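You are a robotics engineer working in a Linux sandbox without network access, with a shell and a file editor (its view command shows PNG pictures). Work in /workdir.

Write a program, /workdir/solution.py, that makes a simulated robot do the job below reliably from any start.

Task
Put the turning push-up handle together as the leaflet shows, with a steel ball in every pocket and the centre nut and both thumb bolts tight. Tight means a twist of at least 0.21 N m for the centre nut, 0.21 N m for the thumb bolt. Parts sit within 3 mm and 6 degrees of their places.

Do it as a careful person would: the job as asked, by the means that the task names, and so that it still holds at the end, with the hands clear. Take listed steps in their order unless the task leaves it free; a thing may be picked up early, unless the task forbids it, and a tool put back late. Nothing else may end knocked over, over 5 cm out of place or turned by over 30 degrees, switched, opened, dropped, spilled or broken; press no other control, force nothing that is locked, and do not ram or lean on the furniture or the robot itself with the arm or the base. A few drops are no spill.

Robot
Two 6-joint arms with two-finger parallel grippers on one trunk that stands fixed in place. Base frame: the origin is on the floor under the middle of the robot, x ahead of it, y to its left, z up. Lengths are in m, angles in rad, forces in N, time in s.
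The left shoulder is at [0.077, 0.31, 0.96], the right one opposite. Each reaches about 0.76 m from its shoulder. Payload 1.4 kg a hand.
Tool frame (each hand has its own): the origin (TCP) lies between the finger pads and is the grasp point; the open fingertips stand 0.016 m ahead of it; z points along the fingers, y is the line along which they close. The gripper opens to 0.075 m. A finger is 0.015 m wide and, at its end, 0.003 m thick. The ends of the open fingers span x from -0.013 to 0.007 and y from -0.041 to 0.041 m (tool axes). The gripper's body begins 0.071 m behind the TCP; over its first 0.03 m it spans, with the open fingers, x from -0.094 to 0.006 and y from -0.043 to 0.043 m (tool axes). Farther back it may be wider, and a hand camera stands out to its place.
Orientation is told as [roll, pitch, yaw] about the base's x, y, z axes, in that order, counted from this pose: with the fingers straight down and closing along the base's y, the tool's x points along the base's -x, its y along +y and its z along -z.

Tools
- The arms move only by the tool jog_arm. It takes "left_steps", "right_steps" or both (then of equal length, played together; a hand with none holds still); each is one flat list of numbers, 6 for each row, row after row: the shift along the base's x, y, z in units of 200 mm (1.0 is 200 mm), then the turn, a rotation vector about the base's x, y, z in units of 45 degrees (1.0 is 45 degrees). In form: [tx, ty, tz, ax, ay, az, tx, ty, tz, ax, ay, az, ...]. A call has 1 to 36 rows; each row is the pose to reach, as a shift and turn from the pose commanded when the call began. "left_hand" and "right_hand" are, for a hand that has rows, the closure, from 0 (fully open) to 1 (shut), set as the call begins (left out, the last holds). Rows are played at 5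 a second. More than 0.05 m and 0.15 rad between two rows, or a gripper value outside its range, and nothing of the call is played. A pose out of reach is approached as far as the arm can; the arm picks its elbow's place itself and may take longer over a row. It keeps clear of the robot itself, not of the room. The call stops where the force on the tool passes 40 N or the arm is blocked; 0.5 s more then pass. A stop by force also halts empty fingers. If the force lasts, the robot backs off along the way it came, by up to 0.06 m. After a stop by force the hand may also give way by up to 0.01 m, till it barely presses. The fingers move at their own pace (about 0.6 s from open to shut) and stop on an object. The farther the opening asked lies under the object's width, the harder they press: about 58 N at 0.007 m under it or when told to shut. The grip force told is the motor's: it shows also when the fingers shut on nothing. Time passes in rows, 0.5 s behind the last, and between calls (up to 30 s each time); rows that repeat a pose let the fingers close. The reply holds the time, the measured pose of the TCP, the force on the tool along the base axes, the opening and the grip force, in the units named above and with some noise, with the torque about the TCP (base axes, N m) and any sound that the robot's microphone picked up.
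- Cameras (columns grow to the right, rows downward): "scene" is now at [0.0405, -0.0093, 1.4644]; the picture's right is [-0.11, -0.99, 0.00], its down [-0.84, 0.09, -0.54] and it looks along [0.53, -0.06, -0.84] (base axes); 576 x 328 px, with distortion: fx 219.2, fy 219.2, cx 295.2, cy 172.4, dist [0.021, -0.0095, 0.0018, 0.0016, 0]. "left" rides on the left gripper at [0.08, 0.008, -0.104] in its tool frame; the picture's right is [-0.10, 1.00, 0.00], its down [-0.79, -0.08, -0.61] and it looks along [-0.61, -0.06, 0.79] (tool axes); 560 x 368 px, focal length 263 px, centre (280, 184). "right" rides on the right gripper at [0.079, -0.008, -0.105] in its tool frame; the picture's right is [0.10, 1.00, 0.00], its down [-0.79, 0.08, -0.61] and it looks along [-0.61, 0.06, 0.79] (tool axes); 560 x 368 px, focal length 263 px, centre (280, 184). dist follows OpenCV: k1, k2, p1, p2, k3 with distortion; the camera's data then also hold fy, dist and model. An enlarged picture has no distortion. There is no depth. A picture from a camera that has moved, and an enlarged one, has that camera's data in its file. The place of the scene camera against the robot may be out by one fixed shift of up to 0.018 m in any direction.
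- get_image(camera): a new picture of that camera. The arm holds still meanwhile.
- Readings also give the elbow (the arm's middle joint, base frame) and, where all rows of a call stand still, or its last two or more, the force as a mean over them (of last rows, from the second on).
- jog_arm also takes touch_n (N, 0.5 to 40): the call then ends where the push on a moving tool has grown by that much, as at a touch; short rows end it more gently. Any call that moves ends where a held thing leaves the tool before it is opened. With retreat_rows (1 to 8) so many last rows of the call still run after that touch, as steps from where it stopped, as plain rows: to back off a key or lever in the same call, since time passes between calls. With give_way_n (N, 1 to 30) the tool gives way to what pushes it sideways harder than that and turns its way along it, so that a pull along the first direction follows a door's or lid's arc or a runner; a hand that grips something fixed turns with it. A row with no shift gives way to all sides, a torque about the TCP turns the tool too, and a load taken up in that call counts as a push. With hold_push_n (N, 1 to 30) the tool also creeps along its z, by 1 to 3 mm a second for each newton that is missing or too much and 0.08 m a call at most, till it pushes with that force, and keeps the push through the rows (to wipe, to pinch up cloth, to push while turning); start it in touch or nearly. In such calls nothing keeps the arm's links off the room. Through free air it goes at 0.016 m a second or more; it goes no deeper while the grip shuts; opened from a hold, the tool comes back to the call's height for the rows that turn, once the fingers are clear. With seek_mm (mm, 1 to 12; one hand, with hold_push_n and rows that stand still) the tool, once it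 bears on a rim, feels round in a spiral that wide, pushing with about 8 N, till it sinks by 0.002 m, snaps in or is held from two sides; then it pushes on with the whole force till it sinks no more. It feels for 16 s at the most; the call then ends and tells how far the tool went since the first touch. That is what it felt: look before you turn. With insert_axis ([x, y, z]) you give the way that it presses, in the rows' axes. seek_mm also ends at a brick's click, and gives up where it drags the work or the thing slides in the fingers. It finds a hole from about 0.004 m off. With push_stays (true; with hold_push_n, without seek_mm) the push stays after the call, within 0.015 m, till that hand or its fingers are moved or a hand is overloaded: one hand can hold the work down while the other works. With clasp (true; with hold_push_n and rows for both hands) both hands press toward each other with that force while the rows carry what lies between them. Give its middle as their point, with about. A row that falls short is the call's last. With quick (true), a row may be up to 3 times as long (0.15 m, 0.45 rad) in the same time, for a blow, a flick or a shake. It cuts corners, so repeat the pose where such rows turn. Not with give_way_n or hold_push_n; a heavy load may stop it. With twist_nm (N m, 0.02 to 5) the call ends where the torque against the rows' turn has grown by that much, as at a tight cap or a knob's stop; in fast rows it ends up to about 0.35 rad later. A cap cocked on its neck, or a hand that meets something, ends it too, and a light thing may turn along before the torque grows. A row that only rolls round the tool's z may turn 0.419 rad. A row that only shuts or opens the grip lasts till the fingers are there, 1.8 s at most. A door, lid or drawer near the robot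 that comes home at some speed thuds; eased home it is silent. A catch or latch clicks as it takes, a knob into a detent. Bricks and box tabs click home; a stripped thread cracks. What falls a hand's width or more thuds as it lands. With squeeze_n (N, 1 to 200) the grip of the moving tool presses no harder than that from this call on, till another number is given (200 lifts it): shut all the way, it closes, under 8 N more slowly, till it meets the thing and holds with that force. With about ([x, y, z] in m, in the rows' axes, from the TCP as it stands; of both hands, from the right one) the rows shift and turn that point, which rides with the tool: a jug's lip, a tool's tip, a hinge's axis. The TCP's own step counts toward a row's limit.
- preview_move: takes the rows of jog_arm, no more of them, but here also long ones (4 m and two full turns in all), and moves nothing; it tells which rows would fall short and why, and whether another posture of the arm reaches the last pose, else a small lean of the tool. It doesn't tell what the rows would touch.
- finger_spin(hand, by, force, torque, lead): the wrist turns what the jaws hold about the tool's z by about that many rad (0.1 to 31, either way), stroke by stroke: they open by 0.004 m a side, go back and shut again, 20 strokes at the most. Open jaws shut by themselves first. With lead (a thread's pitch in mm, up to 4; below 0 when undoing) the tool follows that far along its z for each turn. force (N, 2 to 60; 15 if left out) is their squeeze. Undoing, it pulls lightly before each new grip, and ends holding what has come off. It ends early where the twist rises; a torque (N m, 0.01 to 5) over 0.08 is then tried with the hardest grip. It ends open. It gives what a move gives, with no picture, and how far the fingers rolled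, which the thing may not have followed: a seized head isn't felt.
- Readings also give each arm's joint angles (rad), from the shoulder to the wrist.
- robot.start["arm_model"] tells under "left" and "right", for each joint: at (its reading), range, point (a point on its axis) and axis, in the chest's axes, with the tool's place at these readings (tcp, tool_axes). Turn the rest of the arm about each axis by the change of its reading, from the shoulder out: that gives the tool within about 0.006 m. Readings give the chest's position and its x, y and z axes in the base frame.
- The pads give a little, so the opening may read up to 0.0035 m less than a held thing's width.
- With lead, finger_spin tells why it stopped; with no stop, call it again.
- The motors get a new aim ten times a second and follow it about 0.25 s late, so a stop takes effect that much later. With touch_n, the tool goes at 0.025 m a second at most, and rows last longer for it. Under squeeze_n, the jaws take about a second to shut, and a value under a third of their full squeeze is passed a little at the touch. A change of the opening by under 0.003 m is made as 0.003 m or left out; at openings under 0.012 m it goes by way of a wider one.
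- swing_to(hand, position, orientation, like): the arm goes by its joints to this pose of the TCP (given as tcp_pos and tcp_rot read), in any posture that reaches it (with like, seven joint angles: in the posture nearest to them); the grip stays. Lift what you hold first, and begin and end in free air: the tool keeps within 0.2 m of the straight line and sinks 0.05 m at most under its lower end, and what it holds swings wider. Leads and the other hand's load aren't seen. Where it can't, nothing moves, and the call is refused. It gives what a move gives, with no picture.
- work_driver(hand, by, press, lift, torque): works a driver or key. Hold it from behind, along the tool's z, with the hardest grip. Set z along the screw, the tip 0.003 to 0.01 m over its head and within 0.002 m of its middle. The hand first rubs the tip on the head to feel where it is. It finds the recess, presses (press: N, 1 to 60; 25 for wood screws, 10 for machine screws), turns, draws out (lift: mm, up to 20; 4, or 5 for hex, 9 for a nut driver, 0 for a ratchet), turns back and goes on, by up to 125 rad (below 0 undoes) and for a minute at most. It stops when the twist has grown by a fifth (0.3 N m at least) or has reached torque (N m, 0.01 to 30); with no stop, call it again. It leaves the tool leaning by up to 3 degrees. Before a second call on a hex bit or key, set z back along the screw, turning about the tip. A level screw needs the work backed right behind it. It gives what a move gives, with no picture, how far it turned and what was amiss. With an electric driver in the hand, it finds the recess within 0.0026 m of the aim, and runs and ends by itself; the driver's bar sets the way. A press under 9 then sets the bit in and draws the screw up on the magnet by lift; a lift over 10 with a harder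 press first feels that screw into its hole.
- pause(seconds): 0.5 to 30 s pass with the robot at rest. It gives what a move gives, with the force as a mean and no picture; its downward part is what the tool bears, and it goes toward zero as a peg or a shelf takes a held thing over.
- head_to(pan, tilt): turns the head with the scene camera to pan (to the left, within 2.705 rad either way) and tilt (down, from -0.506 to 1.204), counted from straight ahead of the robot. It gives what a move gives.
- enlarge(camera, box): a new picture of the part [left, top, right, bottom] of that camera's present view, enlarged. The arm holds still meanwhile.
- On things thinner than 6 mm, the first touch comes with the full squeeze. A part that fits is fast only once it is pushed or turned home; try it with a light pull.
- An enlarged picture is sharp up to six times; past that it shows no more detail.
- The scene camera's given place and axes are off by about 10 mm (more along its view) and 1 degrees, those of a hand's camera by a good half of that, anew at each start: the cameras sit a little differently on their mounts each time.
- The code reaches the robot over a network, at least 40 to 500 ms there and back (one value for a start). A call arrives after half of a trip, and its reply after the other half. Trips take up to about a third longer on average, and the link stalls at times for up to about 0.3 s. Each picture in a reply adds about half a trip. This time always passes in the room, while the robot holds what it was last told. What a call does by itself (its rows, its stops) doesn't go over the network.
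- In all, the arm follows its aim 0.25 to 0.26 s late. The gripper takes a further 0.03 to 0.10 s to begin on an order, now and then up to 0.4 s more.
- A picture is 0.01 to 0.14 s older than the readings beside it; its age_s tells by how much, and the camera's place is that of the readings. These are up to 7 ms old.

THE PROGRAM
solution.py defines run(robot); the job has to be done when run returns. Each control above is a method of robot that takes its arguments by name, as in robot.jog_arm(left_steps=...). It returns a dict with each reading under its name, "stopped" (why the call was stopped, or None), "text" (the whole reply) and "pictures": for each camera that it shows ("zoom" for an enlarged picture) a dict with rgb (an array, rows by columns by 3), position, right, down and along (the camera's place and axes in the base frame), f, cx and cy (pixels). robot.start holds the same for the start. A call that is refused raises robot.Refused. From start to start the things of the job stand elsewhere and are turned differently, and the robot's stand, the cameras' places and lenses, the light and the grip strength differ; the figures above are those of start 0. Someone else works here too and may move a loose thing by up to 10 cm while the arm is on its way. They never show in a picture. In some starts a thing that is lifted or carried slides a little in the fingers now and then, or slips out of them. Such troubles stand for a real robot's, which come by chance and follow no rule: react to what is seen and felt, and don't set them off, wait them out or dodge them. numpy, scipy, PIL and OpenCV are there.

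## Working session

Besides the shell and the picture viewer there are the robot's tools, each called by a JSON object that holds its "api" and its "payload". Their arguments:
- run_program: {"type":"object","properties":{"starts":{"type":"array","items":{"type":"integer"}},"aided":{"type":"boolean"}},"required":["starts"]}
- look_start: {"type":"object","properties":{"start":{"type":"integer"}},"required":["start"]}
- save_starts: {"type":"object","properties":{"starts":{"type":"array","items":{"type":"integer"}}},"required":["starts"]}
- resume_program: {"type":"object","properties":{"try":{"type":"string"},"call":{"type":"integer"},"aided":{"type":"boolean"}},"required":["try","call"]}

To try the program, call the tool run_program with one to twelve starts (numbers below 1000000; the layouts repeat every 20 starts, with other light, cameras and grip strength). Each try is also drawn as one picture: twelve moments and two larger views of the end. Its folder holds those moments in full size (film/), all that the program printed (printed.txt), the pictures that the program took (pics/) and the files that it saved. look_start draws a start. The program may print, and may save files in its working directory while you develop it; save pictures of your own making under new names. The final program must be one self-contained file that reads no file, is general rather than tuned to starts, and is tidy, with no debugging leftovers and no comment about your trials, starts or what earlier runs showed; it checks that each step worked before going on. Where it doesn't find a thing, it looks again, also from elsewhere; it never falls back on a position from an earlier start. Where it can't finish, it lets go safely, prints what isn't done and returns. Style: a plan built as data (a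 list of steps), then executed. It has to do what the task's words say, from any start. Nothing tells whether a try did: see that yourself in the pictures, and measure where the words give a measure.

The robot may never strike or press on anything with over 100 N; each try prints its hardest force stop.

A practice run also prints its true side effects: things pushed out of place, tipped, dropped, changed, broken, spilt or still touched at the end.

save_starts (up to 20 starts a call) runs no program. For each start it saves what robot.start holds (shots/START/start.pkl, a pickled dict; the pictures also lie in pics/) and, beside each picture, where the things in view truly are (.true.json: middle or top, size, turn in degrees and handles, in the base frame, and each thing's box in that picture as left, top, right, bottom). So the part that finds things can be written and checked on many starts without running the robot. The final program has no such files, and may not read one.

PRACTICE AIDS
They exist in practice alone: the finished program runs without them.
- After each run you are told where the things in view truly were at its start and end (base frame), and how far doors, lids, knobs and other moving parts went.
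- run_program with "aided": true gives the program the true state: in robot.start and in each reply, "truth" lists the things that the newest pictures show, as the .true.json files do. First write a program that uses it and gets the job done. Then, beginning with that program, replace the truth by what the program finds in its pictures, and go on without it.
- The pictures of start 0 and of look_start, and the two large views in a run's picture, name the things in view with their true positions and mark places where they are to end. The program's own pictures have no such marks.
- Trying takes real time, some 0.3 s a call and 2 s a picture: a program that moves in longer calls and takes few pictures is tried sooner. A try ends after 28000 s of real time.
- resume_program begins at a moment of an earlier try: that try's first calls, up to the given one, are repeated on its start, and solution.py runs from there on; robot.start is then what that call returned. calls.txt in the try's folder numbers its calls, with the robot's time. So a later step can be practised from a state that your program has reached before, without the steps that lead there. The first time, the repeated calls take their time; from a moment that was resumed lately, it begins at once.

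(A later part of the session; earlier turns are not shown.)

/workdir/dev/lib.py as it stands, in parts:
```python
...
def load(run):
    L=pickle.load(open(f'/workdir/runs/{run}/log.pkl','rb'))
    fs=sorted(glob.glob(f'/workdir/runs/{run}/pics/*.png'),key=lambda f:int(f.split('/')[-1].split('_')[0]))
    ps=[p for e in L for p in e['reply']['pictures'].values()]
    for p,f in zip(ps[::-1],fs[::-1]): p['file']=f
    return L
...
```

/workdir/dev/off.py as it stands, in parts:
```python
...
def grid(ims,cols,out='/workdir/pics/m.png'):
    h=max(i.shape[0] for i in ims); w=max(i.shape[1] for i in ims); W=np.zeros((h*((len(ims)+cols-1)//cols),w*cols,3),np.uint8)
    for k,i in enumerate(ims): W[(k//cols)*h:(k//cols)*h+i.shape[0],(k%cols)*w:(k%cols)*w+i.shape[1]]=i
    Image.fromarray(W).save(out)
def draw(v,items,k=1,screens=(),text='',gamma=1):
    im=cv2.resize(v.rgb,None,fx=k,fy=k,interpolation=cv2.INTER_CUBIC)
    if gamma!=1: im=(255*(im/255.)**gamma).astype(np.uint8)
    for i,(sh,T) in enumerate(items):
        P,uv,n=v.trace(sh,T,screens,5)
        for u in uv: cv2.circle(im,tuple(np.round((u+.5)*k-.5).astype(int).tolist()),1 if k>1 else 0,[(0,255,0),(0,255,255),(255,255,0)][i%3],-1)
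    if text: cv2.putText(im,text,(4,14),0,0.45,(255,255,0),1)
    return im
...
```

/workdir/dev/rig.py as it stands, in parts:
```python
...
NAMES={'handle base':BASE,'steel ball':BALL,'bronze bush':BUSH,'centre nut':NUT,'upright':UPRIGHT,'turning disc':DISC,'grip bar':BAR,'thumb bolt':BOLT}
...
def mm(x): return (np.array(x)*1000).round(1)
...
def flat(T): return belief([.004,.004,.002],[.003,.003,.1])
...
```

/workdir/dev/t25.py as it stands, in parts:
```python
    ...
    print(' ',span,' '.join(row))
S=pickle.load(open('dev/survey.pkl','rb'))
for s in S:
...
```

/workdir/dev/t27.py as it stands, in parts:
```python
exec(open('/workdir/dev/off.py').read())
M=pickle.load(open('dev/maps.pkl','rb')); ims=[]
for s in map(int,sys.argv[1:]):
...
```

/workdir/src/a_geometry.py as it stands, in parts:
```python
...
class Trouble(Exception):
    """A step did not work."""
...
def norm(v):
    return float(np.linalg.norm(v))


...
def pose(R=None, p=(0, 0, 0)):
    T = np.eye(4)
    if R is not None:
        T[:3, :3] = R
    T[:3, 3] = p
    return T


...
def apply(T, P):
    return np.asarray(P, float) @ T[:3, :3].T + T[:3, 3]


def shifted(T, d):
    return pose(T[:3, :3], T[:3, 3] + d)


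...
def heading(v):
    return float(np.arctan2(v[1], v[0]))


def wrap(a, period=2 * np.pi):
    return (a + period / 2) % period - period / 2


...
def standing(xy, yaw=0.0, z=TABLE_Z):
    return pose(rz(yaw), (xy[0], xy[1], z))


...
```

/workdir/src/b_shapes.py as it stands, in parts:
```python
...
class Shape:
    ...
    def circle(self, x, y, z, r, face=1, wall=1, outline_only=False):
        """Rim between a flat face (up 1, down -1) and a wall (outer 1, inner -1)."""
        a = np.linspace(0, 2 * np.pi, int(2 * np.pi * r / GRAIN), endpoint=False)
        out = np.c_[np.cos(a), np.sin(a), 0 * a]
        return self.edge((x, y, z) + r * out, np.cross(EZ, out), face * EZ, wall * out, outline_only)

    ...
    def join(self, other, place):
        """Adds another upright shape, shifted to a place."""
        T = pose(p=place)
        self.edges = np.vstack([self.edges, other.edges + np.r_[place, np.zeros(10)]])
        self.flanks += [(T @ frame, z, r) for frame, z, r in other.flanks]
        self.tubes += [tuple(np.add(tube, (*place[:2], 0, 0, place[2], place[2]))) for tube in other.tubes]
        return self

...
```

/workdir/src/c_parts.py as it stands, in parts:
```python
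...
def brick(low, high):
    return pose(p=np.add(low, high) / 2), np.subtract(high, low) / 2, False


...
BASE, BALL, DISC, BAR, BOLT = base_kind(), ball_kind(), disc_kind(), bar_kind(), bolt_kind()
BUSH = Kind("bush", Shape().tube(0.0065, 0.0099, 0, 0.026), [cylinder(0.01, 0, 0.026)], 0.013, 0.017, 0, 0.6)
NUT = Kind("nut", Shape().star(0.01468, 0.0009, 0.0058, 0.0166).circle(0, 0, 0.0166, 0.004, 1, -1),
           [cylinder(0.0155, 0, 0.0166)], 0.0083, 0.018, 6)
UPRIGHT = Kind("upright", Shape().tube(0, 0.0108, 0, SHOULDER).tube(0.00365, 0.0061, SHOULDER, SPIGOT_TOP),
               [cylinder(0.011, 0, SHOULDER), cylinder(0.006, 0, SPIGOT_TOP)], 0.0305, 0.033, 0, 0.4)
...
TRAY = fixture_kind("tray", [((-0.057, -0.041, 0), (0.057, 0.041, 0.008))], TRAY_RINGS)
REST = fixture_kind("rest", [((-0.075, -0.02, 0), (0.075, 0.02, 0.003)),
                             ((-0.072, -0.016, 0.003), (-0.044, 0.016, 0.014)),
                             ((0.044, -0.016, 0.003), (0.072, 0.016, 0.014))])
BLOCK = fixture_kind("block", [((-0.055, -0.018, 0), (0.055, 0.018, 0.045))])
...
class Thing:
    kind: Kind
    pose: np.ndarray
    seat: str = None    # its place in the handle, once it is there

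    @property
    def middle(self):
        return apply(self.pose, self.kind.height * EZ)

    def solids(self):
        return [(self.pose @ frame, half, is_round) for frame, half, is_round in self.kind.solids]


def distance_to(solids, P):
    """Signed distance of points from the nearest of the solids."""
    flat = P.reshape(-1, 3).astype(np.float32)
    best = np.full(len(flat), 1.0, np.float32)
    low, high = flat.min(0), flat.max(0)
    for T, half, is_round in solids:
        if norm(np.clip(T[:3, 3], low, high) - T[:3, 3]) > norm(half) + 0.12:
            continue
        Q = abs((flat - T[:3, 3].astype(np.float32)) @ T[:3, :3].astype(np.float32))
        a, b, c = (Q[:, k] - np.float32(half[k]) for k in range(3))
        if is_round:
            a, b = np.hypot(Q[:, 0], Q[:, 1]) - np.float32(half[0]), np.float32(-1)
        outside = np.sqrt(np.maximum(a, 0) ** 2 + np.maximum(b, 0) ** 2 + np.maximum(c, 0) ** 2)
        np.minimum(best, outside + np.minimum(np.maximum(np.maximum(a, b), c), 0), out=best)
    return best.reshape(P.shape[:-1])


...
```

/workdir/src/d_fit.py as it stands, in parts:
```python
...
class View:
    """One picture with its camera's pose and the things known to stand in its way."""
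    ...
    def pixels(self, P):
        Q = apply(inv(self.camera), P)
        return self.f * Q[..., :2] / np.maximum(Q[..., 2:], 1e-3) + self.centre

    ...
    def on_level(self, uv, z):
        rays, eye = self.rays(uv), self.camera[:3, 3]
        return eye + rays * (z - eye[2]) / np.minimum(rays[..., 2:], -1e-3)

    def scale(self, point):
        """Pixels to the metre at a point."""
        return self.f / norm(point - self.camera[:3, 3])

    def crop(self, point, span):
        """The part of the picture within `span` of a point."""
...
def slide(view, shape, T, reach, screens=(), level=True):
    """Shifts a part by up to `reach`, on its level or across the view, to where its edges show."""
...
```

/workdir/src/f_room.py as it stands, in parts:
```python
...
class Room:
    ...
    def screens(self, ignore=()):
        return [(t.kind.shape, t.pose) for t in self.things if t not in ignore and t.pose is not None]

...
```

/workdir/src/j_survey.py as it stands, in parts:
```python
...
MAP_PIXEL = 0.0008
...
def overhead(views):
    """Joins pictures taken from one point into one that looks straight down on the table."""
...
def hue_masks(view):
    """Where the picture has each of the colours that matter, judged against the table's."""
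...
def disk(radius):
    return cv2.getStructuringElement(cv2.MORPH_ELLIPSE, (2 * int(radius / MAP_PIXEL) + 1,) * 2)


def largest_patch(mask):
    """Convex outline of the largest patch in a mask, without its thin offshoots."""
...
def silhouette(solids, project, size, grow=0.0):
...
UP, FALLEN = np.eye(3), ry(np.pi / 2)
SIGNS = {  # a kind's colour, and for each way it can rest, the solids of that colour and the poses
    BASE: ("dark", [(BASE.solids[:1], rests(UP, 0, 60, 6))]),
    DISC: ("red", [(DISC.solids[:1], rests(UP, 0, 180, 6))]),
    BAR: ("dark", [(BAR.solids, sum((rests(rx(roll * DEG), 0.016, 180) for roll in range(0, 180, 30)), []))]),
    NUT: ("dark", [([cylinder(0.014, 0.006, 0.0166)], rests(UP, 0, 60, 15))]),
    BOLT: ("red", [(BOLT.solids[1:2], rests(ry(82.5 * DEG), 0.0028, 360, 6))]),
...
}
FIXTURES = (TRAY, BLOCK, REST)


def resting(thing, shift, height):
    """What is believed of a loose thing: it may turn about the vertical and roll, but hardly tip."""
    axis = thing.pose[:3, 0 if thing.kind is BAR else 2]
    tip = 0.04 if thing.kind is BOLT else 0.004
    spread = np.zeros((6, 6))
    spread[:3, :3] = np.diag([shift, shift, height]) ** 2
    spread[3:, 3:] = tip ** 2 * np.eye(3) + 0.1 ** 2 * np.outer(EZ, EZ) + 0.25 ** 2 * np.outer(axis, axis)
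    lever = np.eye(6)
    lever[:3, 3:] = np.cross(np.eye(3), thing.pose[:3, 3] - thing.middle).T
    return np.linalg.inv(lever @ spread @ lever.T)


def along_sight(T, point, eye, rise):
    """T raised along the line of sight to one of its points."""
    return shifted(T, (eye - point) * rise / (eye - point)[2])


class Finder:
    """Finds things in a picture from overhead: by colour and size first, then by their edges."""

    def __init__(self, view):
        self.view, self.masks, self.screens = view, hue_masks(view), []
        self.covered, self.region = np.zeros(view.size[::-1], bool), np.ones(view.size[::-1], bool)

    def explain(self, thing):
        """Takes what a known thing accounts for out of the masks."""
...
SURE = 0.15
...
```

```bash
cd /workdir; python - <<'E'
p='src/j_survey.py'; s=open(p).read()
i=s.index('class Finder:')
head=s[:i]
head=head.replace('''def resting(thing, shift, height):
    """What is believed of a loose thing: it may turn about the vertical and roll, but hardly tip."""
    axis = thing.pose[:3, 0 if thing.kind is BAR else 2]
    tip = 0.04 if thing.kind is BOLT else 0.004
    spread = np.zeros((6, 6))
    spread[:3, :3] = np.diag([shift, shift, height]) ** 2
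    spread[3:, 3:] = tip ** 2 * np.eye(3) + 0.1 ** 2 * np.outer(EZ, EZ) + 0.25 ** 2 * np.outer(axis, axis)
    lever = np.eye(6)
    lever[:3, 3:] = np.cross(np.eye(3), thing.pose[:3, 3] - thing.middle).T
    return np.linalg.inv(lever @ spread @ lever.T)
''','''def play_about(thing, pivot, shifts, turns):
    """Information matrix for a thing that may shift along these vectors and turn about these, round a pivot."""
    spread, lever = np.zeros((6, 6)), np.eye(6)
    spread[:3, :3], spread[3:, 3:] = (np.transpose(vectors) @ vectors for vectors in (shifts, turns))
    lever[:3, 3:] = np.cross(np.eye(3), thing.pose[:3, 3] - pivot).T
    return np.linalg.inv(lever @ spread @ lever.T)


def resting(thing, shift, height):
    """What is believed of a loose thing: it may turn about the vertical and roll, but hardly tip."""
    tip = 0.04 if thing.kind is BOLT else 0.004
    return play_about(thing, thing.middle, np.diag([shift, shift, height]),
                      np.vstack([tip * np.eye(3), 0.1 * EZ, 0.25 * thing.axis]))
''')
body='''def settle(thing, supports, eye):
    """Raises a thing, found as if on the table, onto what it lies on."""
    for support in supports:
        frame, half, is_round = support.kind.solids[0]
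        rise = support.pose[2, 3] + 2 * half[2] - TABLE_Z
        if support.kind is REST:
            rise, half = 0.006, np.array([0.025, 0.008]) * (abs(thing.axis @ support.pose[:3, 0]) > 0.98)
        raised = Thing(thing.kind, along_sight(thing.pose, thing.middle, eye, rise))
        x, y, _ = abs(apply(inv(support.pose), raised.middle))
        if np.hypot(x, y) < half[0] if is_round else x < half[0] and y < half[1]:
            thing.pose = raised.pose
            return


class Finder:
    """Finds things in a picture from overhead: by colour and size first, then by their edges."""

    def __init__(self, view):
        self.view, self.masks, self.screens, self.supports = view, hue_masks(view), [], []
        self.covered, self.region = np.zeros(view.size[::-1], bool), np.ones(view.size[::-1], bool)

    def keep_to(self, table):
        self.region = table.region(self.view, 0.03)
        self.masks["dark"] &= table.region(self.view, -0.002)

    def explain(self, thing):
        """Takes what a known thing accounts for out of the masks."""
        view, kind = self.view, thing.kind
        shadow = silhouette(thing.solids(), view.pixels, view.size, 0.002)
        for hue in ("wood",) if kind in FIXTURES else ("dark",) if kind is BASE else self.masks:
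            self.masks[hue] = self.masks[hue] & ~shadow
        if kind is BASE:
            self.masks["steel"] &= ~silhouette(thing.solids()[1:2], view.pixels, view.size, 0.002)
        if kind in (BASE, DISC) + FIXTURES:
            self.supports.insert(0, thing)
        self.covered |= shadow
        self.screens.append((kind.shape, thing.pose))

    def spots(self, kind, patch, poses, count):
        """Where the kind's colour shows in the outline of the patch: for each spot the share and the poses."""
        mask = self.masks[SIGNS[kind][0]] + np.float32(0.6 * (kind in FIXTURES)) * self.covered
        mask = cv2.resize(mask.astype(np.float32), None, fx=0.5, fy=0.5, interpolation=cv2.INTER_AREA)
        half, shares, known = int((1.1 * kind.radius + 0.008) / MAP_PIXEL / 2), [], {}
        for T in poses:
            solids, middle = [(T @ frame, *more) for frame, *more in patch], (T @ patch[0][0])[:3, 3]
            heading_matters = kind not in (BASE, DISC, NUT, BOLT)
            key = round(heading(T[:3, 0 if kind is BAR or kind in FIXTURES else 2]), 2) * heading_matters
            if key not in known:
                inner, near, far = (silhouette(solids, lambda P: half - (P - middle)[:, 1::-1] / MAP_PIXEL / 2,
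                                               (2 * half + 1,) * 2, grow and grow + 0.08 * patch[0][1].max())
                                    for grow in (0, 0.003, 0.007))
                kernel = inner / inner.sum() - 0.7 * (far & ~near) / (far & ~near).sum()
                known[key] = cv2.filter2D(mask, -1, kernel.astype(np.float32), borderType=cv2.BORDER_CONSTANT)
            shares.append(known[key])
        best = np.max(list(known.values()), 0) * self.region[:2 * len(mask):2, :2 * mask.shape[1]:2]
        for _ in range(count):
            y, x = np.unravel_index(best.argmax(), best.shape)
            if best[y, x] < 0.22:
                break
            middles = [(T, (T @ patch[0][0])[:3, 3]) for T, share in zip(poses, shares) if share[y, x] > 0.85 * best[y, x]]
            yield float(best[y, x]), [shifted(T, self.view.on_level((2 * x + 0.5, 2 * y + 0.5), middle[2]) - middle)
                                      for T, middle in middles]
            cv2.circle(best, (int(x), int(y)), int(0.55 * half), 0, -1)

    def candidates(self, kind, count, rise=0.0, height=0.004):
        """Scores and things fitted at the likeliest spots, the best first, and how high each seemed to float."""
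        found, eye = [], self.view.camera[:3, 3]
        for patch, poses in SIGNS[kind][1]:
            for share, starts in self.spots(kind, patch, [shifted(T, rise * EZ) for T in poses], count):
                part = self.view.crop(Thing(kind, starts[0]).middle, 2 * kind.radius + 0.015)
                starts = sorted((slide(part, kind.shape, T, 0.003 + 0.12 * kind.radius, self.screens) for T in starts),
                                key=lambda start: -start[1])
                best = max((fit([part], kind.shape, T, resting(Thing(kind, T), 0.003, height), screens=self.screens,
                                spreads=(3, 2, 1.5, 1, 1)) for T, _ in starts[:6]), key=lambda found: found.quality)
                thing = Thing(kind, best.pose)
                afloat = thing.middle[2] - Thing(kind, starts[0][0]).middle[2]
                thing.pose = along_sight(thing.pose, thing.middle, eye, -afloat)
                found.append((share * best.quality, thing, rise + afloat))
        return sorted(found, key=lambda entry: -entry[0])

    def find(self, kind, count, rise=0.0):
        things = []
        for score, thing, _ in self.candidates(kind, 2 * count + 2, rise) if count else ():
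            apart = all(norm(thing.middle - other.middle) > 0.014 for other in things)
            self.log.append((kind.name, round(score, 2), apart and len(things) < count))  # DEV
            if score > SURE and apart and len(things) < count:
                things.append(thing)
        for thing in things:
            if kind not in (BASE, DISC) + FIXTURES:
                settle(thing, self.supports, self.view.camera[:3, 3])
            self.explain(thing)
        return things

    def height_error(self):
        """How much higher than it is the table seems to be, judged by the size of the handle's base."""
        found = [entry for rise in (-0.04, -0.02, 0, 0.02, 0.04) for entry in self.candidates(BASE, 1, rise, 0.02)]
        if not found:
            raise Trouble("the handle's base isn't in view")
        return max(found, key=lambda entry: entry[0])[2]


class Table:
    """The table's outline, and the furniture round it, from the picture from overhead."""

    def __init__(self, finder):
        view, masks = finder.view, finder.masks
        top = largest_patch(cv2.morphologyEx(masks["table"].astype(np.uint8), cv2.MORPH_OPEN, disk(0.008)))
        if top is None:
            raise Trouble("the table isn't in view")
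        corners = view.on_level(cv2.boxPoints(cv2.minAreaRect(top)), TABLE_Z)
        self.pose = standing(corners.mean(0), wrap(heading(corners[1] - corners[0]), np.pi / 2))
        self.half = abs(apply(inv(self.pose), corners[0]))
        depth, width, _ = self.half
        self.furniture = [brick((depth, -2, 0), (depth + 1, 2, 2)),                 # wall
                          brick((-depth - 0.1, width + 0.04, 0), (1, 2, 0.23)),     # tool chest
                          brick((-0.05, -2, 0), (1, -width - 0.06, 0.09))]          # boxes on the side table
        self.leaflet = []
        sheet = largest_patch(masks["white"])
        if sheet is not None and cv2.contourArea(sheet) * MAP_PIXEL ** 2 > 0.01:
            P = apply(inv(self.pose), view.on_level(sheet, TABLE_Z))
            left, right = P[np.argmax(P @ (-1, 0.3, 0))], P[np.argmax(P @ (-1, -0.3, 0))]
            foot = pose(rz(heading(left - right) - np.pi / 2) @ ry(25 * DEG), (left + right) / 2)
            half_width = norm(left - right) / 2 + 0.008
            frame, half, _ = brick((-0.003, -half_width, 0), (0.1, half_width, 0.32))
            self.leaflet = [(foot @ frame, half, False)]

    def solids(self):
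        return [(self.pose @ frame, *more) for frame, *more in self.furniture + self.leaflet]

    def region(self, view, beyond):
        """The part of a picture that shows the table top, and so much beyond its sides."""
        frame, half, _ = brick(-self.half - (0, beyond, 0), self.half + (0, beyond, 0.001))
        top = silhouette([(self.pose @ frame, half, False)], view.pixels, view.size)
        return top & ~silhouette([(self.pose @ frame @ pose(p=(0.002 - half[0], 0, 0)), half * (0.02, 1, 1), False)
                                  for frame, half, _ in self.leaflet], view.pixels, view.size)

    def free_spots(self, margin):
        """Points on the table top, well inside its edges."""
        xs, ys = (np.arange(margin - half, half - margin, 0.02) for half in self.half[:2])
        return apply(self.pose, [(x, y, 0) for x in xs for y in ys])


def head_picture(robot):
    """The table as the head's camera sees it, put together from enlarged pictures."""
    robot.head_to(pan=0.0, tilt=1.0)
    whole, tiles = View(robot.get_image(camera="scene")["pictures"]["scene"]), []
    for x, y, span in [(0.52, 0, 0.75)] + list(itertools.product((0.3, 0.49, 0.68), (0.45, 0.15, -0.15, -0.45), [0.22])):
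        point = np.array([x, y, TABLE_Z])
        size = whole.size / np.clip(whole.size[0] / 2 / (whole.scale(point) * span), 1, 6)
        corner = np.clip(whole.pixels(point) - size / 2, 0, whole.size - size)
        reply = robot.enlarge(camera="scene", box=np.r_[corner, corner + size].round(2).tolist())
        tiles.append(View(reply["pictures"]["zoom"]))
    return overhead(tiles)
'''
head=head.replace('FIXTURES = (TRAY, BLOCK, REST)\n','FIXTURES = (TRAY, BLOCK, REST)\nSURE = 0.22\n')
open(p,'w').write(head+body)
p='src/c_parts.py'; s=open(p).read()
s=s.replace('''    def solids(self):
        return [(self.pose @ frame''','''    @property
    def axis(self):
        return self.pose[:3, 0 if self.kind is BAR else 2]

    def solids(self):
        return [(self.pose @ frame''')
s=s.replace('''    low, high = flat.min(0), flat.max(0)''','''    low, high = flat.min(0, initial=9), flat.max(0, initial=-9)''')
open(p,'w').write(s)
E
cat > dev/t26.py <<'E'
exec(open('/workdir/dev/off.py').read())
M=pickle.load(open('dev/maps.pkl','rb')); S=pickle.load(open('dev/survey.pkl','rb')); ims=[]
COUNT={BASE:1,DISC:1,TRAY:1,BLOCK:1,BAR:1,REST:1,NUT:1,BOLT:2,BUSH:1,UPRIGHT:2,BALL:6}
for s in map(int,sys.argv[1:]):
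    t0=time.time(); v=View(M[s]); F=Finder(v); F.log=[]
    dz=F.height_error(); v.camera=shifted(v.camera,-dz*EZ)
    tb=Table(F); F.keep_to(tb); th=[]
    for k,n in COUNT.items(): th+=F.find(k,n)
    tru=[(NAMES[n],np.array(c)) for n,c,y,t in S[s] if n in NAMES]; d0=th[0].middle-[c for k,c in tru if k is BASE][0]; d0[2]=0
    err=[(k.name,round(1000*min([norm((t.middle-d0-c)*(1,1,k in(BALL,BAR))) for t in th if t.kind is k],default=1))) for k,c in tru]
    print(s,f'{time.time()-t0:.0f}s dz {dz*1000:.0f} table',(2*tb.half[:2]).round(2),'n',len(th),'d0',mm(d0[:2]),'err',[e for e in err if e[1]>6], [float((2*l[1][1]).round(3)) for l in tb.leaflet])
    print('    ',' '.join(f"{k.name} {min([x[1] for x in F.log if x[0]==k.name and x[2]],default=0)}/{max([x[1] for x in F.log if x[0]==k.name and not x[2]],default=0)}" for k in COUNT))
    v.rgb=np.where(F.region[...,None],v.rgb,v.rgb//2); im=draw(v,[(t.kind.shape,t.pose) for t in th])
    ims.append(cv2.resize(im[60:900,200:1650],None,fx=.62,fy=.62,interpolation=cv2.INTER_AREA))
grid(ims[:4],2)
E
(python dev/t26.py 5 6 7 9 1 > /tmp/b.txt &) ; python dev/t26.py 0 4 8 2 3; sleep 3; cat /tmp/b.txt
```

```text
0 7s dz 23 table [0.49 0.93] n 18 d0 [1.5 6.2] err [('ball', 7)] [0.433]
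     base 0.93/0.13 disc 0.93/0.12 tray 0.79/0.15 block 0.42/0.39 bar 0.91/0.39 rest 0.87/0.25 nut 0.84/0.31 bolt 0.64/0 bush 0.84/0.42 upright 0.66/0.25 ball 0.5/0.24
4 7s dz 29 table [0.48 0.93] n 18 d0 [  4.1 -11.5] err [] [0.429]
     base 0.93/0.1 disc 0.93/0.1 tray 0.76/0.19 block 0.53/0.39 bar 0.63/0.34 rest 0.74/0.32 nut 0.87/0.26 bolt 0.62/0 bush 0.57/0.31 upright 0.57/0.25 ball 0.51/0.21
8 7s dz 30 table [0.48 0.93] n 18 d0 [-17.    9.2] err [] [0.431]
     base 0.95/0.12 disc 0.93/0.13 tray 0.78/0.17 block 0.65/0.5 bar 0.43/0.18 rest 0.83/0.28 nut 0.77/0.31 bolt 0.6/0 bush 0.83/0.45 upright 0.56/0.36 ball 0.45/0.3
2 7s dz -5 table [0.48 0.93] n 18 d0 [23.2  0.2] err [('ball', 7), ('bolt', 7), ('bolt', 11), ('upright', 7)] [0.431]
     base 0.94/0.12 disc 0.94/0.11 tray 0.76/0.18 block 0.6/0.35 bar 0.74/0.24 rest 0.72/0.26 nut 0.93/0.18 bolt 0.58/0 bush 0.78/0.36 upright 0.58/0.2 ball 0.41/0.2
3 7s dz -14 table [0.46 0.93] n 18 d0 [  4.6 -18.4] err [('bar', 8), ('ball', 98)] [0.428]
     base 0.94/0.13 disc 0.9/0.12 tray 0.75/0.17 block 0.7/0.33 bar 0.97/0.28 rest 0.45/0.26 nut 0.95/0.15 bolt 0.54/0 bush 0.83/0.43 upright 0.6/0.3 ball 0.35/0.29
5 7s dz -21 table [0.48 0.93] n 18 d0 [ 9.3 13.5] err [('bar', 8)] [0.433]
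     base 0.95/0.13 disc 0.91/0.11 tray 0.78/0.17 block 0.74/0.35 bar 0.93/0.21 rest 0.47/0.31 nut 0.88/0.23 bolt 0.31/0 bush 0.61/0.31 upright 0.6/0.33 ball 0.44/0.39
6 7s dz -1 table [0.49 0.93] n 18 d0 [-4.   5.2] err [('bar', 7), ('ball', 8), ('ball', 7), ('bolt', 10), ('disc', 8), ('upright', 7)] [0.432]
     base 0.94/0.13 disc 0.94/0.12 tray 0.8/0.17 block 0.42/0.27 bar 0.91/0.26 rest 0.88/0.27 nut 0.91/0.23 bolt 0.78/0 bush 0.7/0.38 upright 0.63/0.22 ball 0.38/0.25
7 7s dz 5 table [0.47 0.93] n 18 d0 [16.6  7.8] err [] [0.433]
     base 0.94/0.12 disc 0.93/0.1 tray 0.75/0.18 block 0.73/0.38 bar 0.86/0.3 rest 0.78/0.29 nut 0.85/0.24 bolt 0.55/0 bush 0.65/0.29 upright 0.57/0.32 ball 0.47/0.35
9 7s dz -15 table [0.48 0.93] n 16 d0 [22.6  6.6] err [('bar', 8)] [0.431]
     base 0.92/0.12 disc 0.92/0.12 tray 0.86/0.16 block 0.52/0.29 bar 0.91/0.24 rest 0.49/0.26 nut 0.91/0.17 bolt 0.65/0 bush 0.79/0.52 upright 0.59/0.33 ball 0.0/0
1 7s dz -2 table [0.48 0.94] n 16 d0 [ -5.1 -22.2] err [('ball', 213), ('ball', 164), ('ball', 126), ('disc', 11)] [0.427]
     base 0.92/0.08 disc 0.73/0.12 tray 0.76/0.19 block 0.57/0.32 bar 0.51/0.17 rest 0.75/0.25 nut 0.96/0.17 bolt 0.85/0 bush 0.8/0.74 upright 0.66/0.35 ball 0.0/0.32
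```

```bash
cd /workdir; python - <<'E'
p='src/j_survey.py'; s=open(p).read()
s=s.replace('''            if kind not in (BASE, DISC) + FIXTURES:
                settle(thing, self.supports, self.view.camera[:3, 3])
            self.explain(thing)
        return things
''','''            self.explain(thing)
        return things

    def find_all(self, counts):
        """So many things of each kind, the large ones first, each on what it lies on."""
        things = [thing for kind in SIGNS for thing in self.find(kind, counts.get(kind, 0))]
        for thing in things:
            if thing not in self.supports:
                settle(thing, self.supports, self.view.camera[:3, 3])
        return things
''')
old=s[s.index('SIGNS = {'):s.index('FIXTURES = (')]
lines=old.split('\n')
get=lambda k:[l for l in lines if l.startswith('    '+k+':')][0]
new='\n'.join([lines[0]]+[get(k) for k in ('BASE','DISC','TRAY','BLOCK','BAR','REST','NUT','BOLT','BUSH','UPRIGHT')]+[l for l in lines if l.startswith('                        ([cyl')]+[get('BALL'),'}',''])
s=s.replace(old,new)
open(p,'w').write(s)
p='dev/t26.py'; s=open(p).read()
s=s.replace("    for k,n in COUNT.items(): th+=F.find(k,n)\n","    m0=F.masks['steel'].copy(); th=F.find_all(COUNT)\n")
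s=s.replace("    ims.append(","    if os.environ.get('M'): im[m0]=(255,0,255)\n    ims.append(")
open(p,'w').write(s)
E
M=1 python dev/t26.py 1 9 3 5
```

```text
1 7s dz -2 table [0.48 0.94] n 16 d0 [ -5.1 -22.2] err [('ball', 213), ('ball', 164), ('ball', 126), ('disc', 11)] [0.427]
     base 0.92/0.08 disc 0.73/0.12 tray 0.76/0.19 block 0.57/0.32 bar 0.51/0.17 rest 0.75/0.25 nut 0.96/0.17 bolt 0.85/0 bush 0.8/0.74 upright 0.66/0.35 ball 0.0/0.32
9 7s dz -15 table [0.48 0.93] n 16 d0 [22.6  6.6] err [] [0.431]
     base 0.92/0.12 disc 0.92/0.12 tray 0.86/0.16 block 0.52/0.29 bar 0.91/0.24 rest 0.49/0.26 nut 0.91/0.17 bolt 0.65/0 bush 0.79/0.52 upright 0.59/0.33 ball 0.0/0
3 7s dz -14 table [0.46 0.93] n 18 d0 [  4.6 -18.4] err [('ball', 98)] [0.428]
     base 0.94/0.13 disc 0.9/0.12 tray 0.75/0.17 block 0.7/0.33 bar 0.97/0.28 rest 0.45/0.26 nut 0.95/0.15 bolt 0.54/0 bush 0.83/0.43 upright 0.6/0.3 ball 0.35/0.29
5 7s dz -21 table [0.48 0.93] n 18 d0 [ 9.3 13.5] err [] [0.433]
     base 0.95/0.13 disc 0.91/0.11 tray 0.78/0.17 block 0.74/0.35 bar 0.93/0.21 rest 0.47/0.31 nut 0.88/0.23 bolt 0.31/0 bush 0.61/0.31 upright 0.6/0.33 ball 0.44/0.39
```

View /workdir/pics/m.png

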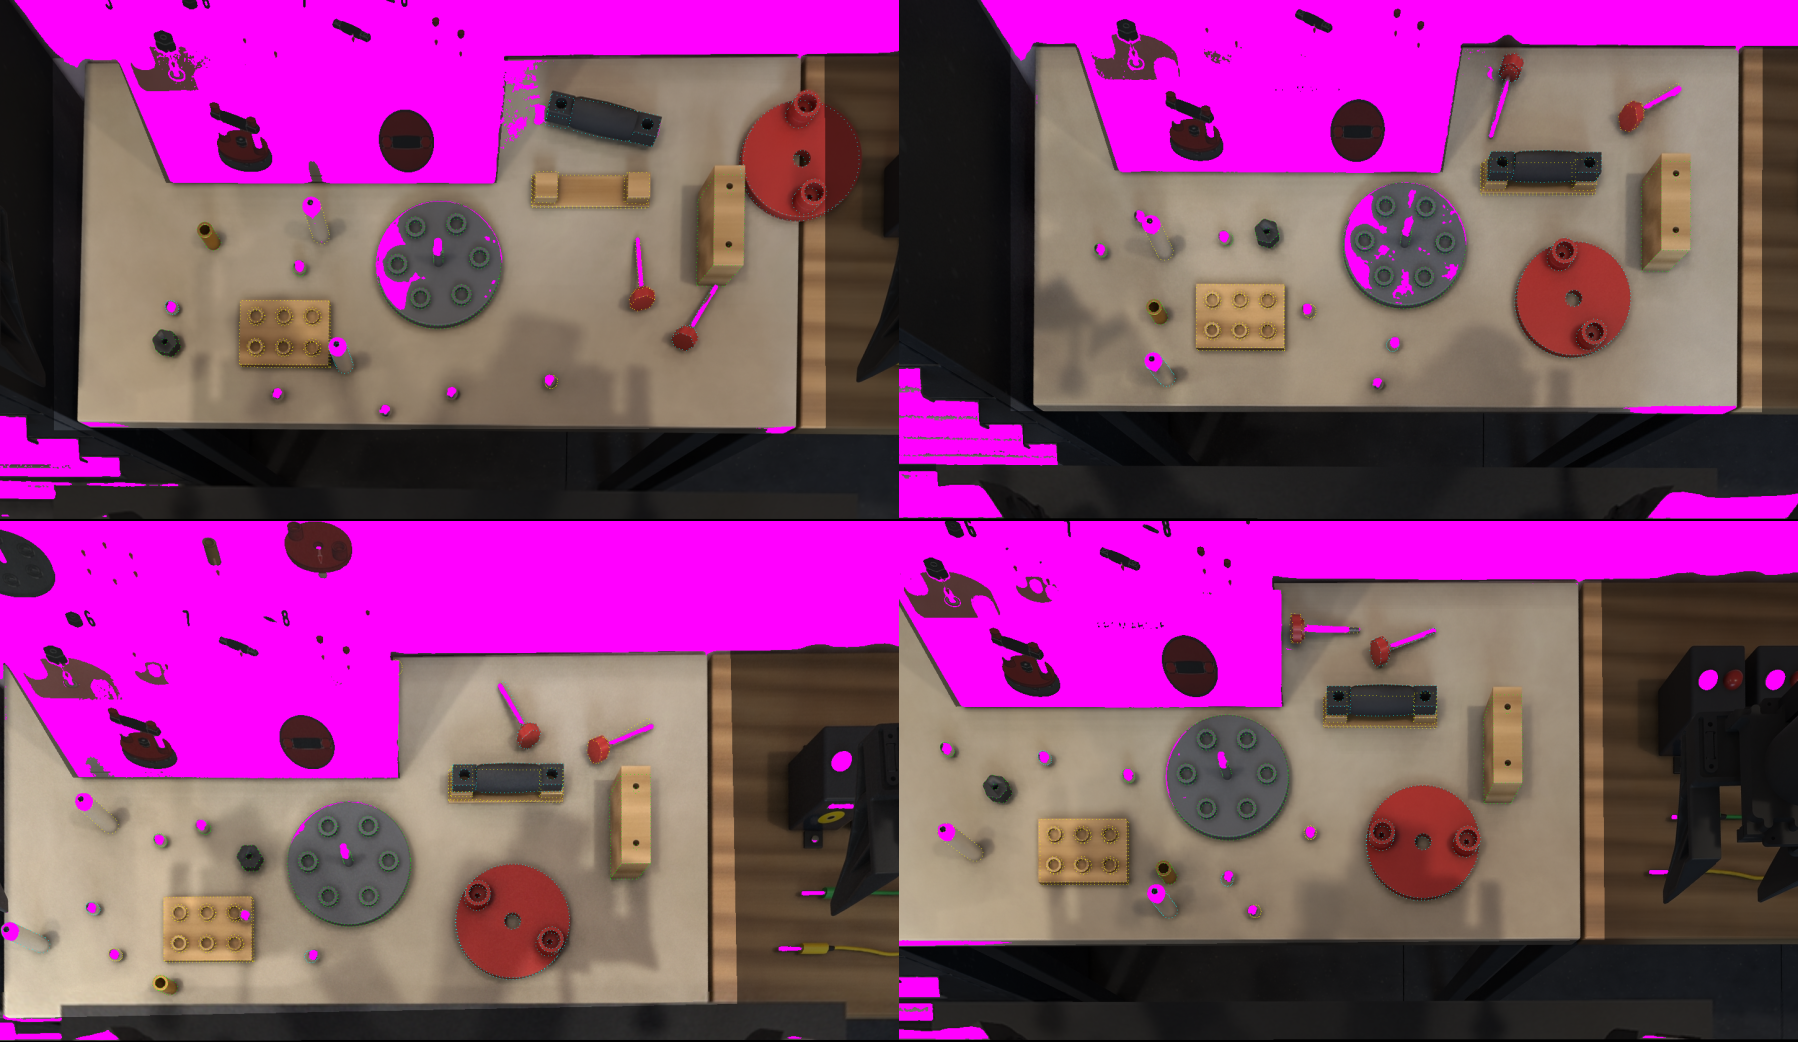

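```bash
cd /workdir; python - <<'E'
p='src/j_survey.py'; s=open(p).read()
s=s.replace('''        if kind is BASE:
            self.masks["steel"] &= ~silhouette(thing.solids()[1:2], view.pixels, view.size, 0.002)
''','''        if kind is BASE and shadow.any():
            light = view.tones.mean(2)
            self.masks["steel"] &= ~shadow | (light > np.median(light[shadow]) + 0.22)
            self.masks["steel"] &= ~silhouette(thing.solids()[1:2], view.pixels, view.size, 0.002)
''')
s=s.replace('''        self.masks["dark"] &= table.region(self.view, -0.002)
''','''        self.masks["dark"] &= table.region(self.view, -0.002)
''')
s=s.replace("self.candidates(kind, 2 * count + 2, rise)","self.candidates(kind, 3 * count + 2, rise)")
s=s.replace("round(score, 2), apart and len(things) < count))","round(score, 2), apart and len(things) < count, thing.middle))")
open(p,'w').write(s)
p='dev/t26.py'; s=open(p).read()
s=s.replace("    v.rgb=np.where","    if os.environ.get('K'): print([(x[1],x[3][:2].round(2).tolist()) for x in F.log if x[0]==os.environ['K']][:9])\n    v.rgb=np.where")
open(p,'w').write(s)
E
K=ball python dev/t26.py 1 9 3 5 | grep -v base
```

```text
1 9s dz -2 table [0.48 0.94] n 18 d0 [ -5.1 -22.2] err [('disc', 11)] [0.427]
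[(0.62, [0.46, 0.17]), (0.56, [0.41, 0.34]), (0.46, [0.28, 0.06]), (0.44, [0.3, -0.03]), (0.44, [0.32, -0.15]), (0.4, [0.3, 0.2]), (0.35, [0.66, -0.14]), (0.32, [0.66, -0.14]), (0.21, [0.72, -0.09])]
9 8s dz -15 table [0.48 0.93] n 18 d0 [22.6  6.6] err [] [0.431]
[(0.61, [0.51, 0.14]), (0.55, [0.37, -0.08]), (0.52, [0.41, 0.03]), (0.47, [0.32, -0.06]), (0.46, [0.49, 0.3]), (0.4, [0.54, 0.25]), (0.31, [0.28, -0.45]), (0.28, [0.28, -0.41]), (0.26, [0.28, -0.41])]
3 9s dz -14 table [0.46 0.93] n 18 d0 [  4.6 -18.4] err [('ball', 98)] [0.428]
[(0.56, [0.4, 0.36]), (0.55, [0.31, 0.44]), (0.55, [0.25, 0.41]), (0.48, [0.42, 0.3]), (0.39, [0.25, 0.16]), (0.35, [0.63, 0.05]), (0.29, [0.62, 0.57]), (0.24, [0.62, 0.05]), (0.22, [0.61, 0.56])]
5 8s dz -21 table [0.48 0.93] n 18 d0 [ 9.3 13.5] err [] [0.433]
[(0.66, [0.49, 0.27]), (0.65, [0.51, 0.38]), (0.63, [0.42, 0.03]), (0.61, [0.53, 0.51]), (0.57, [0.35, 0.14]), (0.44, [0.31, 0.1]), (0.39, [0.73, 0.07]), (0.27, [0.73, 0.61]), (0.24, [0.72, 0.07])]
```

```bash
cd /workdir; python - <<'E'
p='src/j_survey.py'; s=open(p).read()
old=s[s.index('def settle('):s.index('class Finder:')]
new='''def settled(thing, supports, eye):
    """The pose of a thing, found as if on the table, once it is raised onto what it lies on."""
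    for support in supports if thing.kind not in SUPPORTS else ():
        _, half, is_round = support.kind.solids[0]
        rise = support.pose[2, 3] + 2 * half[2] - TABLE_Z
        if support.kind is REST:
            rise, half = 0.006, np.array([0.025, 0.008]) * (abs(thing.axis @ support.pose[:3, 0]) > 0.98)
        raised = Thing(thing.kind, along_sight(thing.pose, thing.middle, eye, rise))
        x, y, _ = abs(apply(inv(support.pose), raised.middle))
        if np.hypot(x, y) < half[0] if is_round else x < half[0] and y < half[1]:
            return raised.pose
    return thing.pose


'''
s=s.replace(old,new)
s=s.replace('SURE = 0.22\n','SUPPORTS = (BASE, DISC) + FIXTURES\nSURE = 0.22\n')
s=s.replace("        if kind in (BASE, DISC) + FIXTURES:\n","        if kind in SUPPORTS:\n")
s=s.replace('''                part = self.view.crop(''','''                starts = [settled(Thing(kind, T), self.supports, eye) for T in starts]
                part = self.view.crop(''')
s=s.replace('''        for thing in things:
            if thing not in self.supports:
                settle(thing, self.supports, self.view.camera[:3, 3])
        return things
''','''        for bar in (thing for thing in things if thing.kind is BAR):
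            bar.pose = settled(bar, [thing for thing in things if thing.kind is REST], self.view.camera[:3, 3])
        return things
''')
s=s.replace('''        self.masks["dark"] &= table.region(self.view, -0.002)
''','''        self.masks["dark"] &= table.region(self.view, -0.002)
        self.masks["steel"] &= table.region(self.view, 0.03, -0.012)
''')
s=s.replace('''    def region(self, view, beyond):
        """The part of a picture that shows the table top, and so much beyond its sides."""
        frame, half, _ = brick(-self.half - (0, beyond, 0), self.half + (0, beyond, 0.001))''','''    def region(self, view, aside, ahead=0.0):
        """The part of a picture that shows the table top, and so much beyond its edges."""
        frame, half, _ = brick(-self.half - (ahead / 2, aside, 0), self.half + (ahead, aside, 0.001))''')
open(p,'w').write(s)
E
(python dev/t26.py 5 6 7 9 1 > /tmp/b.txt &) ; python dev/t26.py 0 4 8 2 3; sleep 3; cat /tmp/b.txt
```

```text
0 9s dz 23 table [0.49 0.93] n 18 d0 [1.5 6.2] err [('ball', 7)] [0.433]
     base 0.93/0.13 disc 0.93/0.12 tray 0.79/0.15 block 0.42/0.39 bar 0.91/0.39 rest 0.87/0.25 nut 0.84/0.31 bolt 0.64/0 bush 0.84/0.42 upright 0.66/0.25 ball 0.5/0.24
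4 8s dz 29 table [0.48 0.93] n 18 d0 [  4.1 -11.5] err [] [0.429]
     base 0.93/0.1 disc 0.93/0.1 tray 0.76/0.19 block 0.53/0.39 bar 0.63/0.34 rest 0.74/0.32 nut 0.87/0.26 bolt 0.62/0 bush 0.57/0.31 upright 0.57/0.23 ball 0.51/0.21
8 8s dz 30 table [0.48 0.93] n 18 d0 [-17.    9.2] err [] [0.431]
     base 0.95/0.12 disc 0.93/0.13 tray 0.78/0.17 block 0.65/0.5 bar 0.43/0.18 rest 0.83/0.28 nut 0.77/0.31 bolt 0.6/0 bush 0.83/0.45 upright 0.56/0.26 ball 0.45/0.3
2 8s dz -5 table [0.48 0.93] n 18 d0 [23.2  0.2] err [('ball', 7), ('bolt', 7), ('bolt', 11), ('upright', 7)] [0.431]
     base 0.94/0.12 disc 0.94/0.11 tray 0.76/0.18 block 0.6/0.35 bar 0.74/0.24 rest 0.72/0.26 nut 0.93/0.18 bolt 0.58/0 bush 0.78/0.36 upright 0.58/0.2 ball 0.41/0.19
3 8s dz -14 table [0.46 0.93] n 18 d0 [  4.6 -18.4] err [] [0.428]
     base 0.94/0.13 disc 0.9/0.12 tray 0.75/0.17 block 0.7/0.33 bar 0.97/0.28 rest 0.45/0.26 nut 0.95/0.15 bolt 0.54/0 bush 0.83/0.43 upright 0.6/0.2 ball 0.39/0.27
5 9s dz -21 table [0.48 0.93] n 18 d0 [ 9.3 13.5] err [] [0.433]
     base 0.95/0.13 disc 0.91/0.11 tray 0.78/0.25 block 0.74/0.35 bar 0.93/0.21 rest 0.47/0.31 nut 0.88/0.23 bolt 0.31/0 bush 0.61/0.31 upright 0.6/0.24 ball 0.44/0.31
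6 8s dz -1 table [0.49 0.93] n 18 d0 [-4.   5.2] err [('bar', 7), ('ball', 8), ('ball', 7), ('bolt', 10), ('disc', 8), ('upright', 7)] [0.432]
     base 0.94/0.13 disc 0.94/0.12 tray 0.8/0.17 block 0.42/0.27 bar 0.91/0.26 rest 0.88/0.27 nut 0.91/0.23 bolt 0.78/0 bush 0.7/0.38 upright 0.63/0.17 ball 0.38/0.2
7 8s dz 5 table [0.47 0.93] n 18 d0 [16.6  7.8] err [] [0.433]
     base 0.94/0.12 disc 0.93/0.1 tray 0.75/0.25 block 0.73/0.38 bar 0.86/0.3 rest 0.78/0.29 nut 0.85/0.24 bolt 0.55/0 bush 0.65/0.29 upright 0.57/0.22 ball 0.47/0.31
9 8s dz -15 table [0.48 0.93] n 18 d0 [22.6  6.6] err [] [0.431]
     base 0.92/0.12 disc 0.92/0.12 tray 0.86/0.16 block 0.52/0.29 bar 0.91/0.24 rest 0.49/0.26 nut 0.91/0.17 bolt 0.65/0 bush 0.79/0.52 upright 0.59/0.19 ball 0.4/0.22
1 8s dz -2 table [0.48 0.94] n 18 d0 [ -5.1 -22.2] err [('disc', 11)] [0.427]
     base 0.92/0.08 disc 0.73/0.12 tray 0.76/0.19 block 0.57/0.32 bar 0.51/0.17 rest 0.75/0.25 nut 0.96/0.17 bolt 0.85/0 bush 0.8/0.74 upright 0.66/0.18 ball 0.4/0.35
```

```bash
cd /workdir; cut -c1-260 runs/014_start10/printed.txt | sed -n 31,42p; cut -c1-150 runs/018_start10/printed.txt | grep -v "^ *$" | head -44 | grep -v "look\|target\|at grasp"
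```

```text
     truth turning disc [0.479, -0.026, 0.796] 31.0 0 
   past step tool [ 0.4  0.4  6.5 -3.3 -0.1  2.1] F [-0.2 -0.8  0.2] T [ 0.    0.   -0.01] gap 0.0313 | right joints allow a turn about the tool's z of: [2.094, -2.094]
 held 0.85 [ 0.1  0.  -0.   0.3  1.5 -0.5] gap 0.0313
     truth handle base [0.48, -0.025, 0.767] -90.0 0 
     truth turning disc [0.48, -0.026, 0.788] 31.0 0 
 target disc 0.86 557 [ 0.   0.5  7.1 -1.3 -1.4  5.1]
     truth handle base [0.48, -0.025, 0.767] -90.0 0 
     truth turning disc [0.48, -0.026, 0.788] 31.0 0 
right 1.14 tilt 0 [[-0.5    -0.866   0.      0.0003]
 [-0.866   0.5     0.      0.0004]
 [ 0.      0.     -1.      0.021 ]
 [ 0.      0.      0.      1.    ]]
1.5461707955295116 [ 0.4997  1.0511 -0.608  -0.4752 -0.0041 -1.5285]
   over tool [-0.8  1.  30.4  0.6 -3.  11.6] F [-0.7  0.8  0.2] T [0.   0.   0.04] gap 0.0263 | right joints allow a turn about the tool's z of: [0.52
     truth turning disc [0.48, -0.026, 0.788] 31.0 0 
   near tool [-0.2 -0.3  2.2  0.4  0.2  0.9] F [-0.8 -0.4  1.9] T [-0.05 -0.01  0.  ] gap 0.0263 | right joints allow a turn about the tool's z of: [0
     truth turning disc [0.48, -0.026, 0.788] 31.0 0 
   push 4 tool [ 0.1  0.3  0.   1.9 -0.2  2.9] F [-1.5 -2.7  4.9] T [-0.07  0.01 -0.02] gap 0.0263 | right joints allow a turn about the tool's z of: 
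     truth turning disc [0.48, -0.025, 0.787] 31.0 0 
   push 8 tool [ 0.7  1.4 -3.7  9.7 -1.3  4.7] F [-2.1 -2.6  8. ] T [-0.13  0.06 -0.02] gap 0.0263 | right joints allow a turn about the tool's z of: 
     truth turning disc [0.481, -0.024, 0.784] 31.0 1 
   push 15 tool [ 0.6  2.6 -5.9 20.   4.9  5.3] F [-1.9 -1.9 14.4] T [-0.27  0.11  0.  ] gap 0.0263 | right joints allow a turn about the tool's z of:
     truth turning disc [0.481, -0.024, 0.783] 31.0 1 
   end tool [ 1.2  1.7 22.9 10.2 15.2  0.4] F [ 1.6  0.6 -0.2] T [0.1  0.   0.03] gap 0.0263 | right joints allow a turn about the tool's z of: [0.524
     truth turning disc [0.481, -0.024, 0.783] 31.0 1 
 gap 0.0299 
   lifted tool [ 0.3276 -0.1105  0.7959] F [-0.4 -0.7 -1.4] T [ 0.06 -0.04 -0.01] gap 0.0299 | right joints allow a turn about the tool's z of: [2.618
 held 0.82 [-0.5  0.3  0.1 -5.8  3.5 -0.4] gap 0.0299
 held 0.8 [ 0.1  0.  -0.2 -0.8  0.8  3.2] gap 0.0299
   over tool [ 0.7 -1.8 19.3 -3.6  1.3 -2.2] F [ 1.4  0.7 -1.6] T [-0.01  0.03  0.05] gap 0.0299 | right joints allow a turn about the tool's z of: [0
     truth handle base [0.48, -0.025, 0.767] -90.0 0 
     truth centre nut [0.48, -0.026, 0.804] 60.0 0 
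checkpoint 42
   down tool [ 1.  -1.3 16.7 -0.1 -0.5 -3.6] F [0.4 0.9 0.7] T [-0.01  0.04 -0.02] gap 0.0299 | right joints allow a turn about the tool's z of: [0.69
 held 0.82 [ 0.  -0.  -0.  -0.4 -0.6 -1.4] gap 0.0299
     truth centre nut [0.48, -0.026, 0.802] 60.0 0 
   down tool [ 0.6 -1.3 13.5  0.7 -0.7 -2.1] F [-1.6 -1.4  0.2] T [-0.03  0.03  0.02] gap 0.0299 | right joints allow a turn about the tool's z of: [0
 held 0.81 [ 0.   0.  -0.  -1.   0.1  2.3] gap 0.0299
     truth centre nut [0.48, -0.026, 0.799] 60.0 0 
   down tool [ 1.2 -0.7  9.7  0.1  0.2 -4.4] F [-0.5 -0.3  1.1] T [-0.03  0.04 -0.02] gap 0.0299 | right joints allow a turn about the tool's z of: [0
 held 0.8 [ 0.1 -0.  -0.1  2.   1.8 -0.8] gap 0.0299
     truth centre nut [0.48, -0.025, 0.795] 60.0 0 
   down tool [ 1.  -0.5  9.2 -0.3 -4.7 -3.6] F [5.7 5.  1.5] T [-0.31  0.51 -0.01] gap 0.0299 | right joints allow a turn about the tool's z of: [0.69
 held 0.81 [-0.  -0.   0.1  0.8  4.  -0.8] gap 0.0299
     truth centre nut [0.48, -0.025, 0.794] 60.0 0 
clock: 482.3
left_tcp_pos: [0.2558, 0.4008, 0.9975]
left_tcp_rot: [-0.03, -0.047, -0.037]
```

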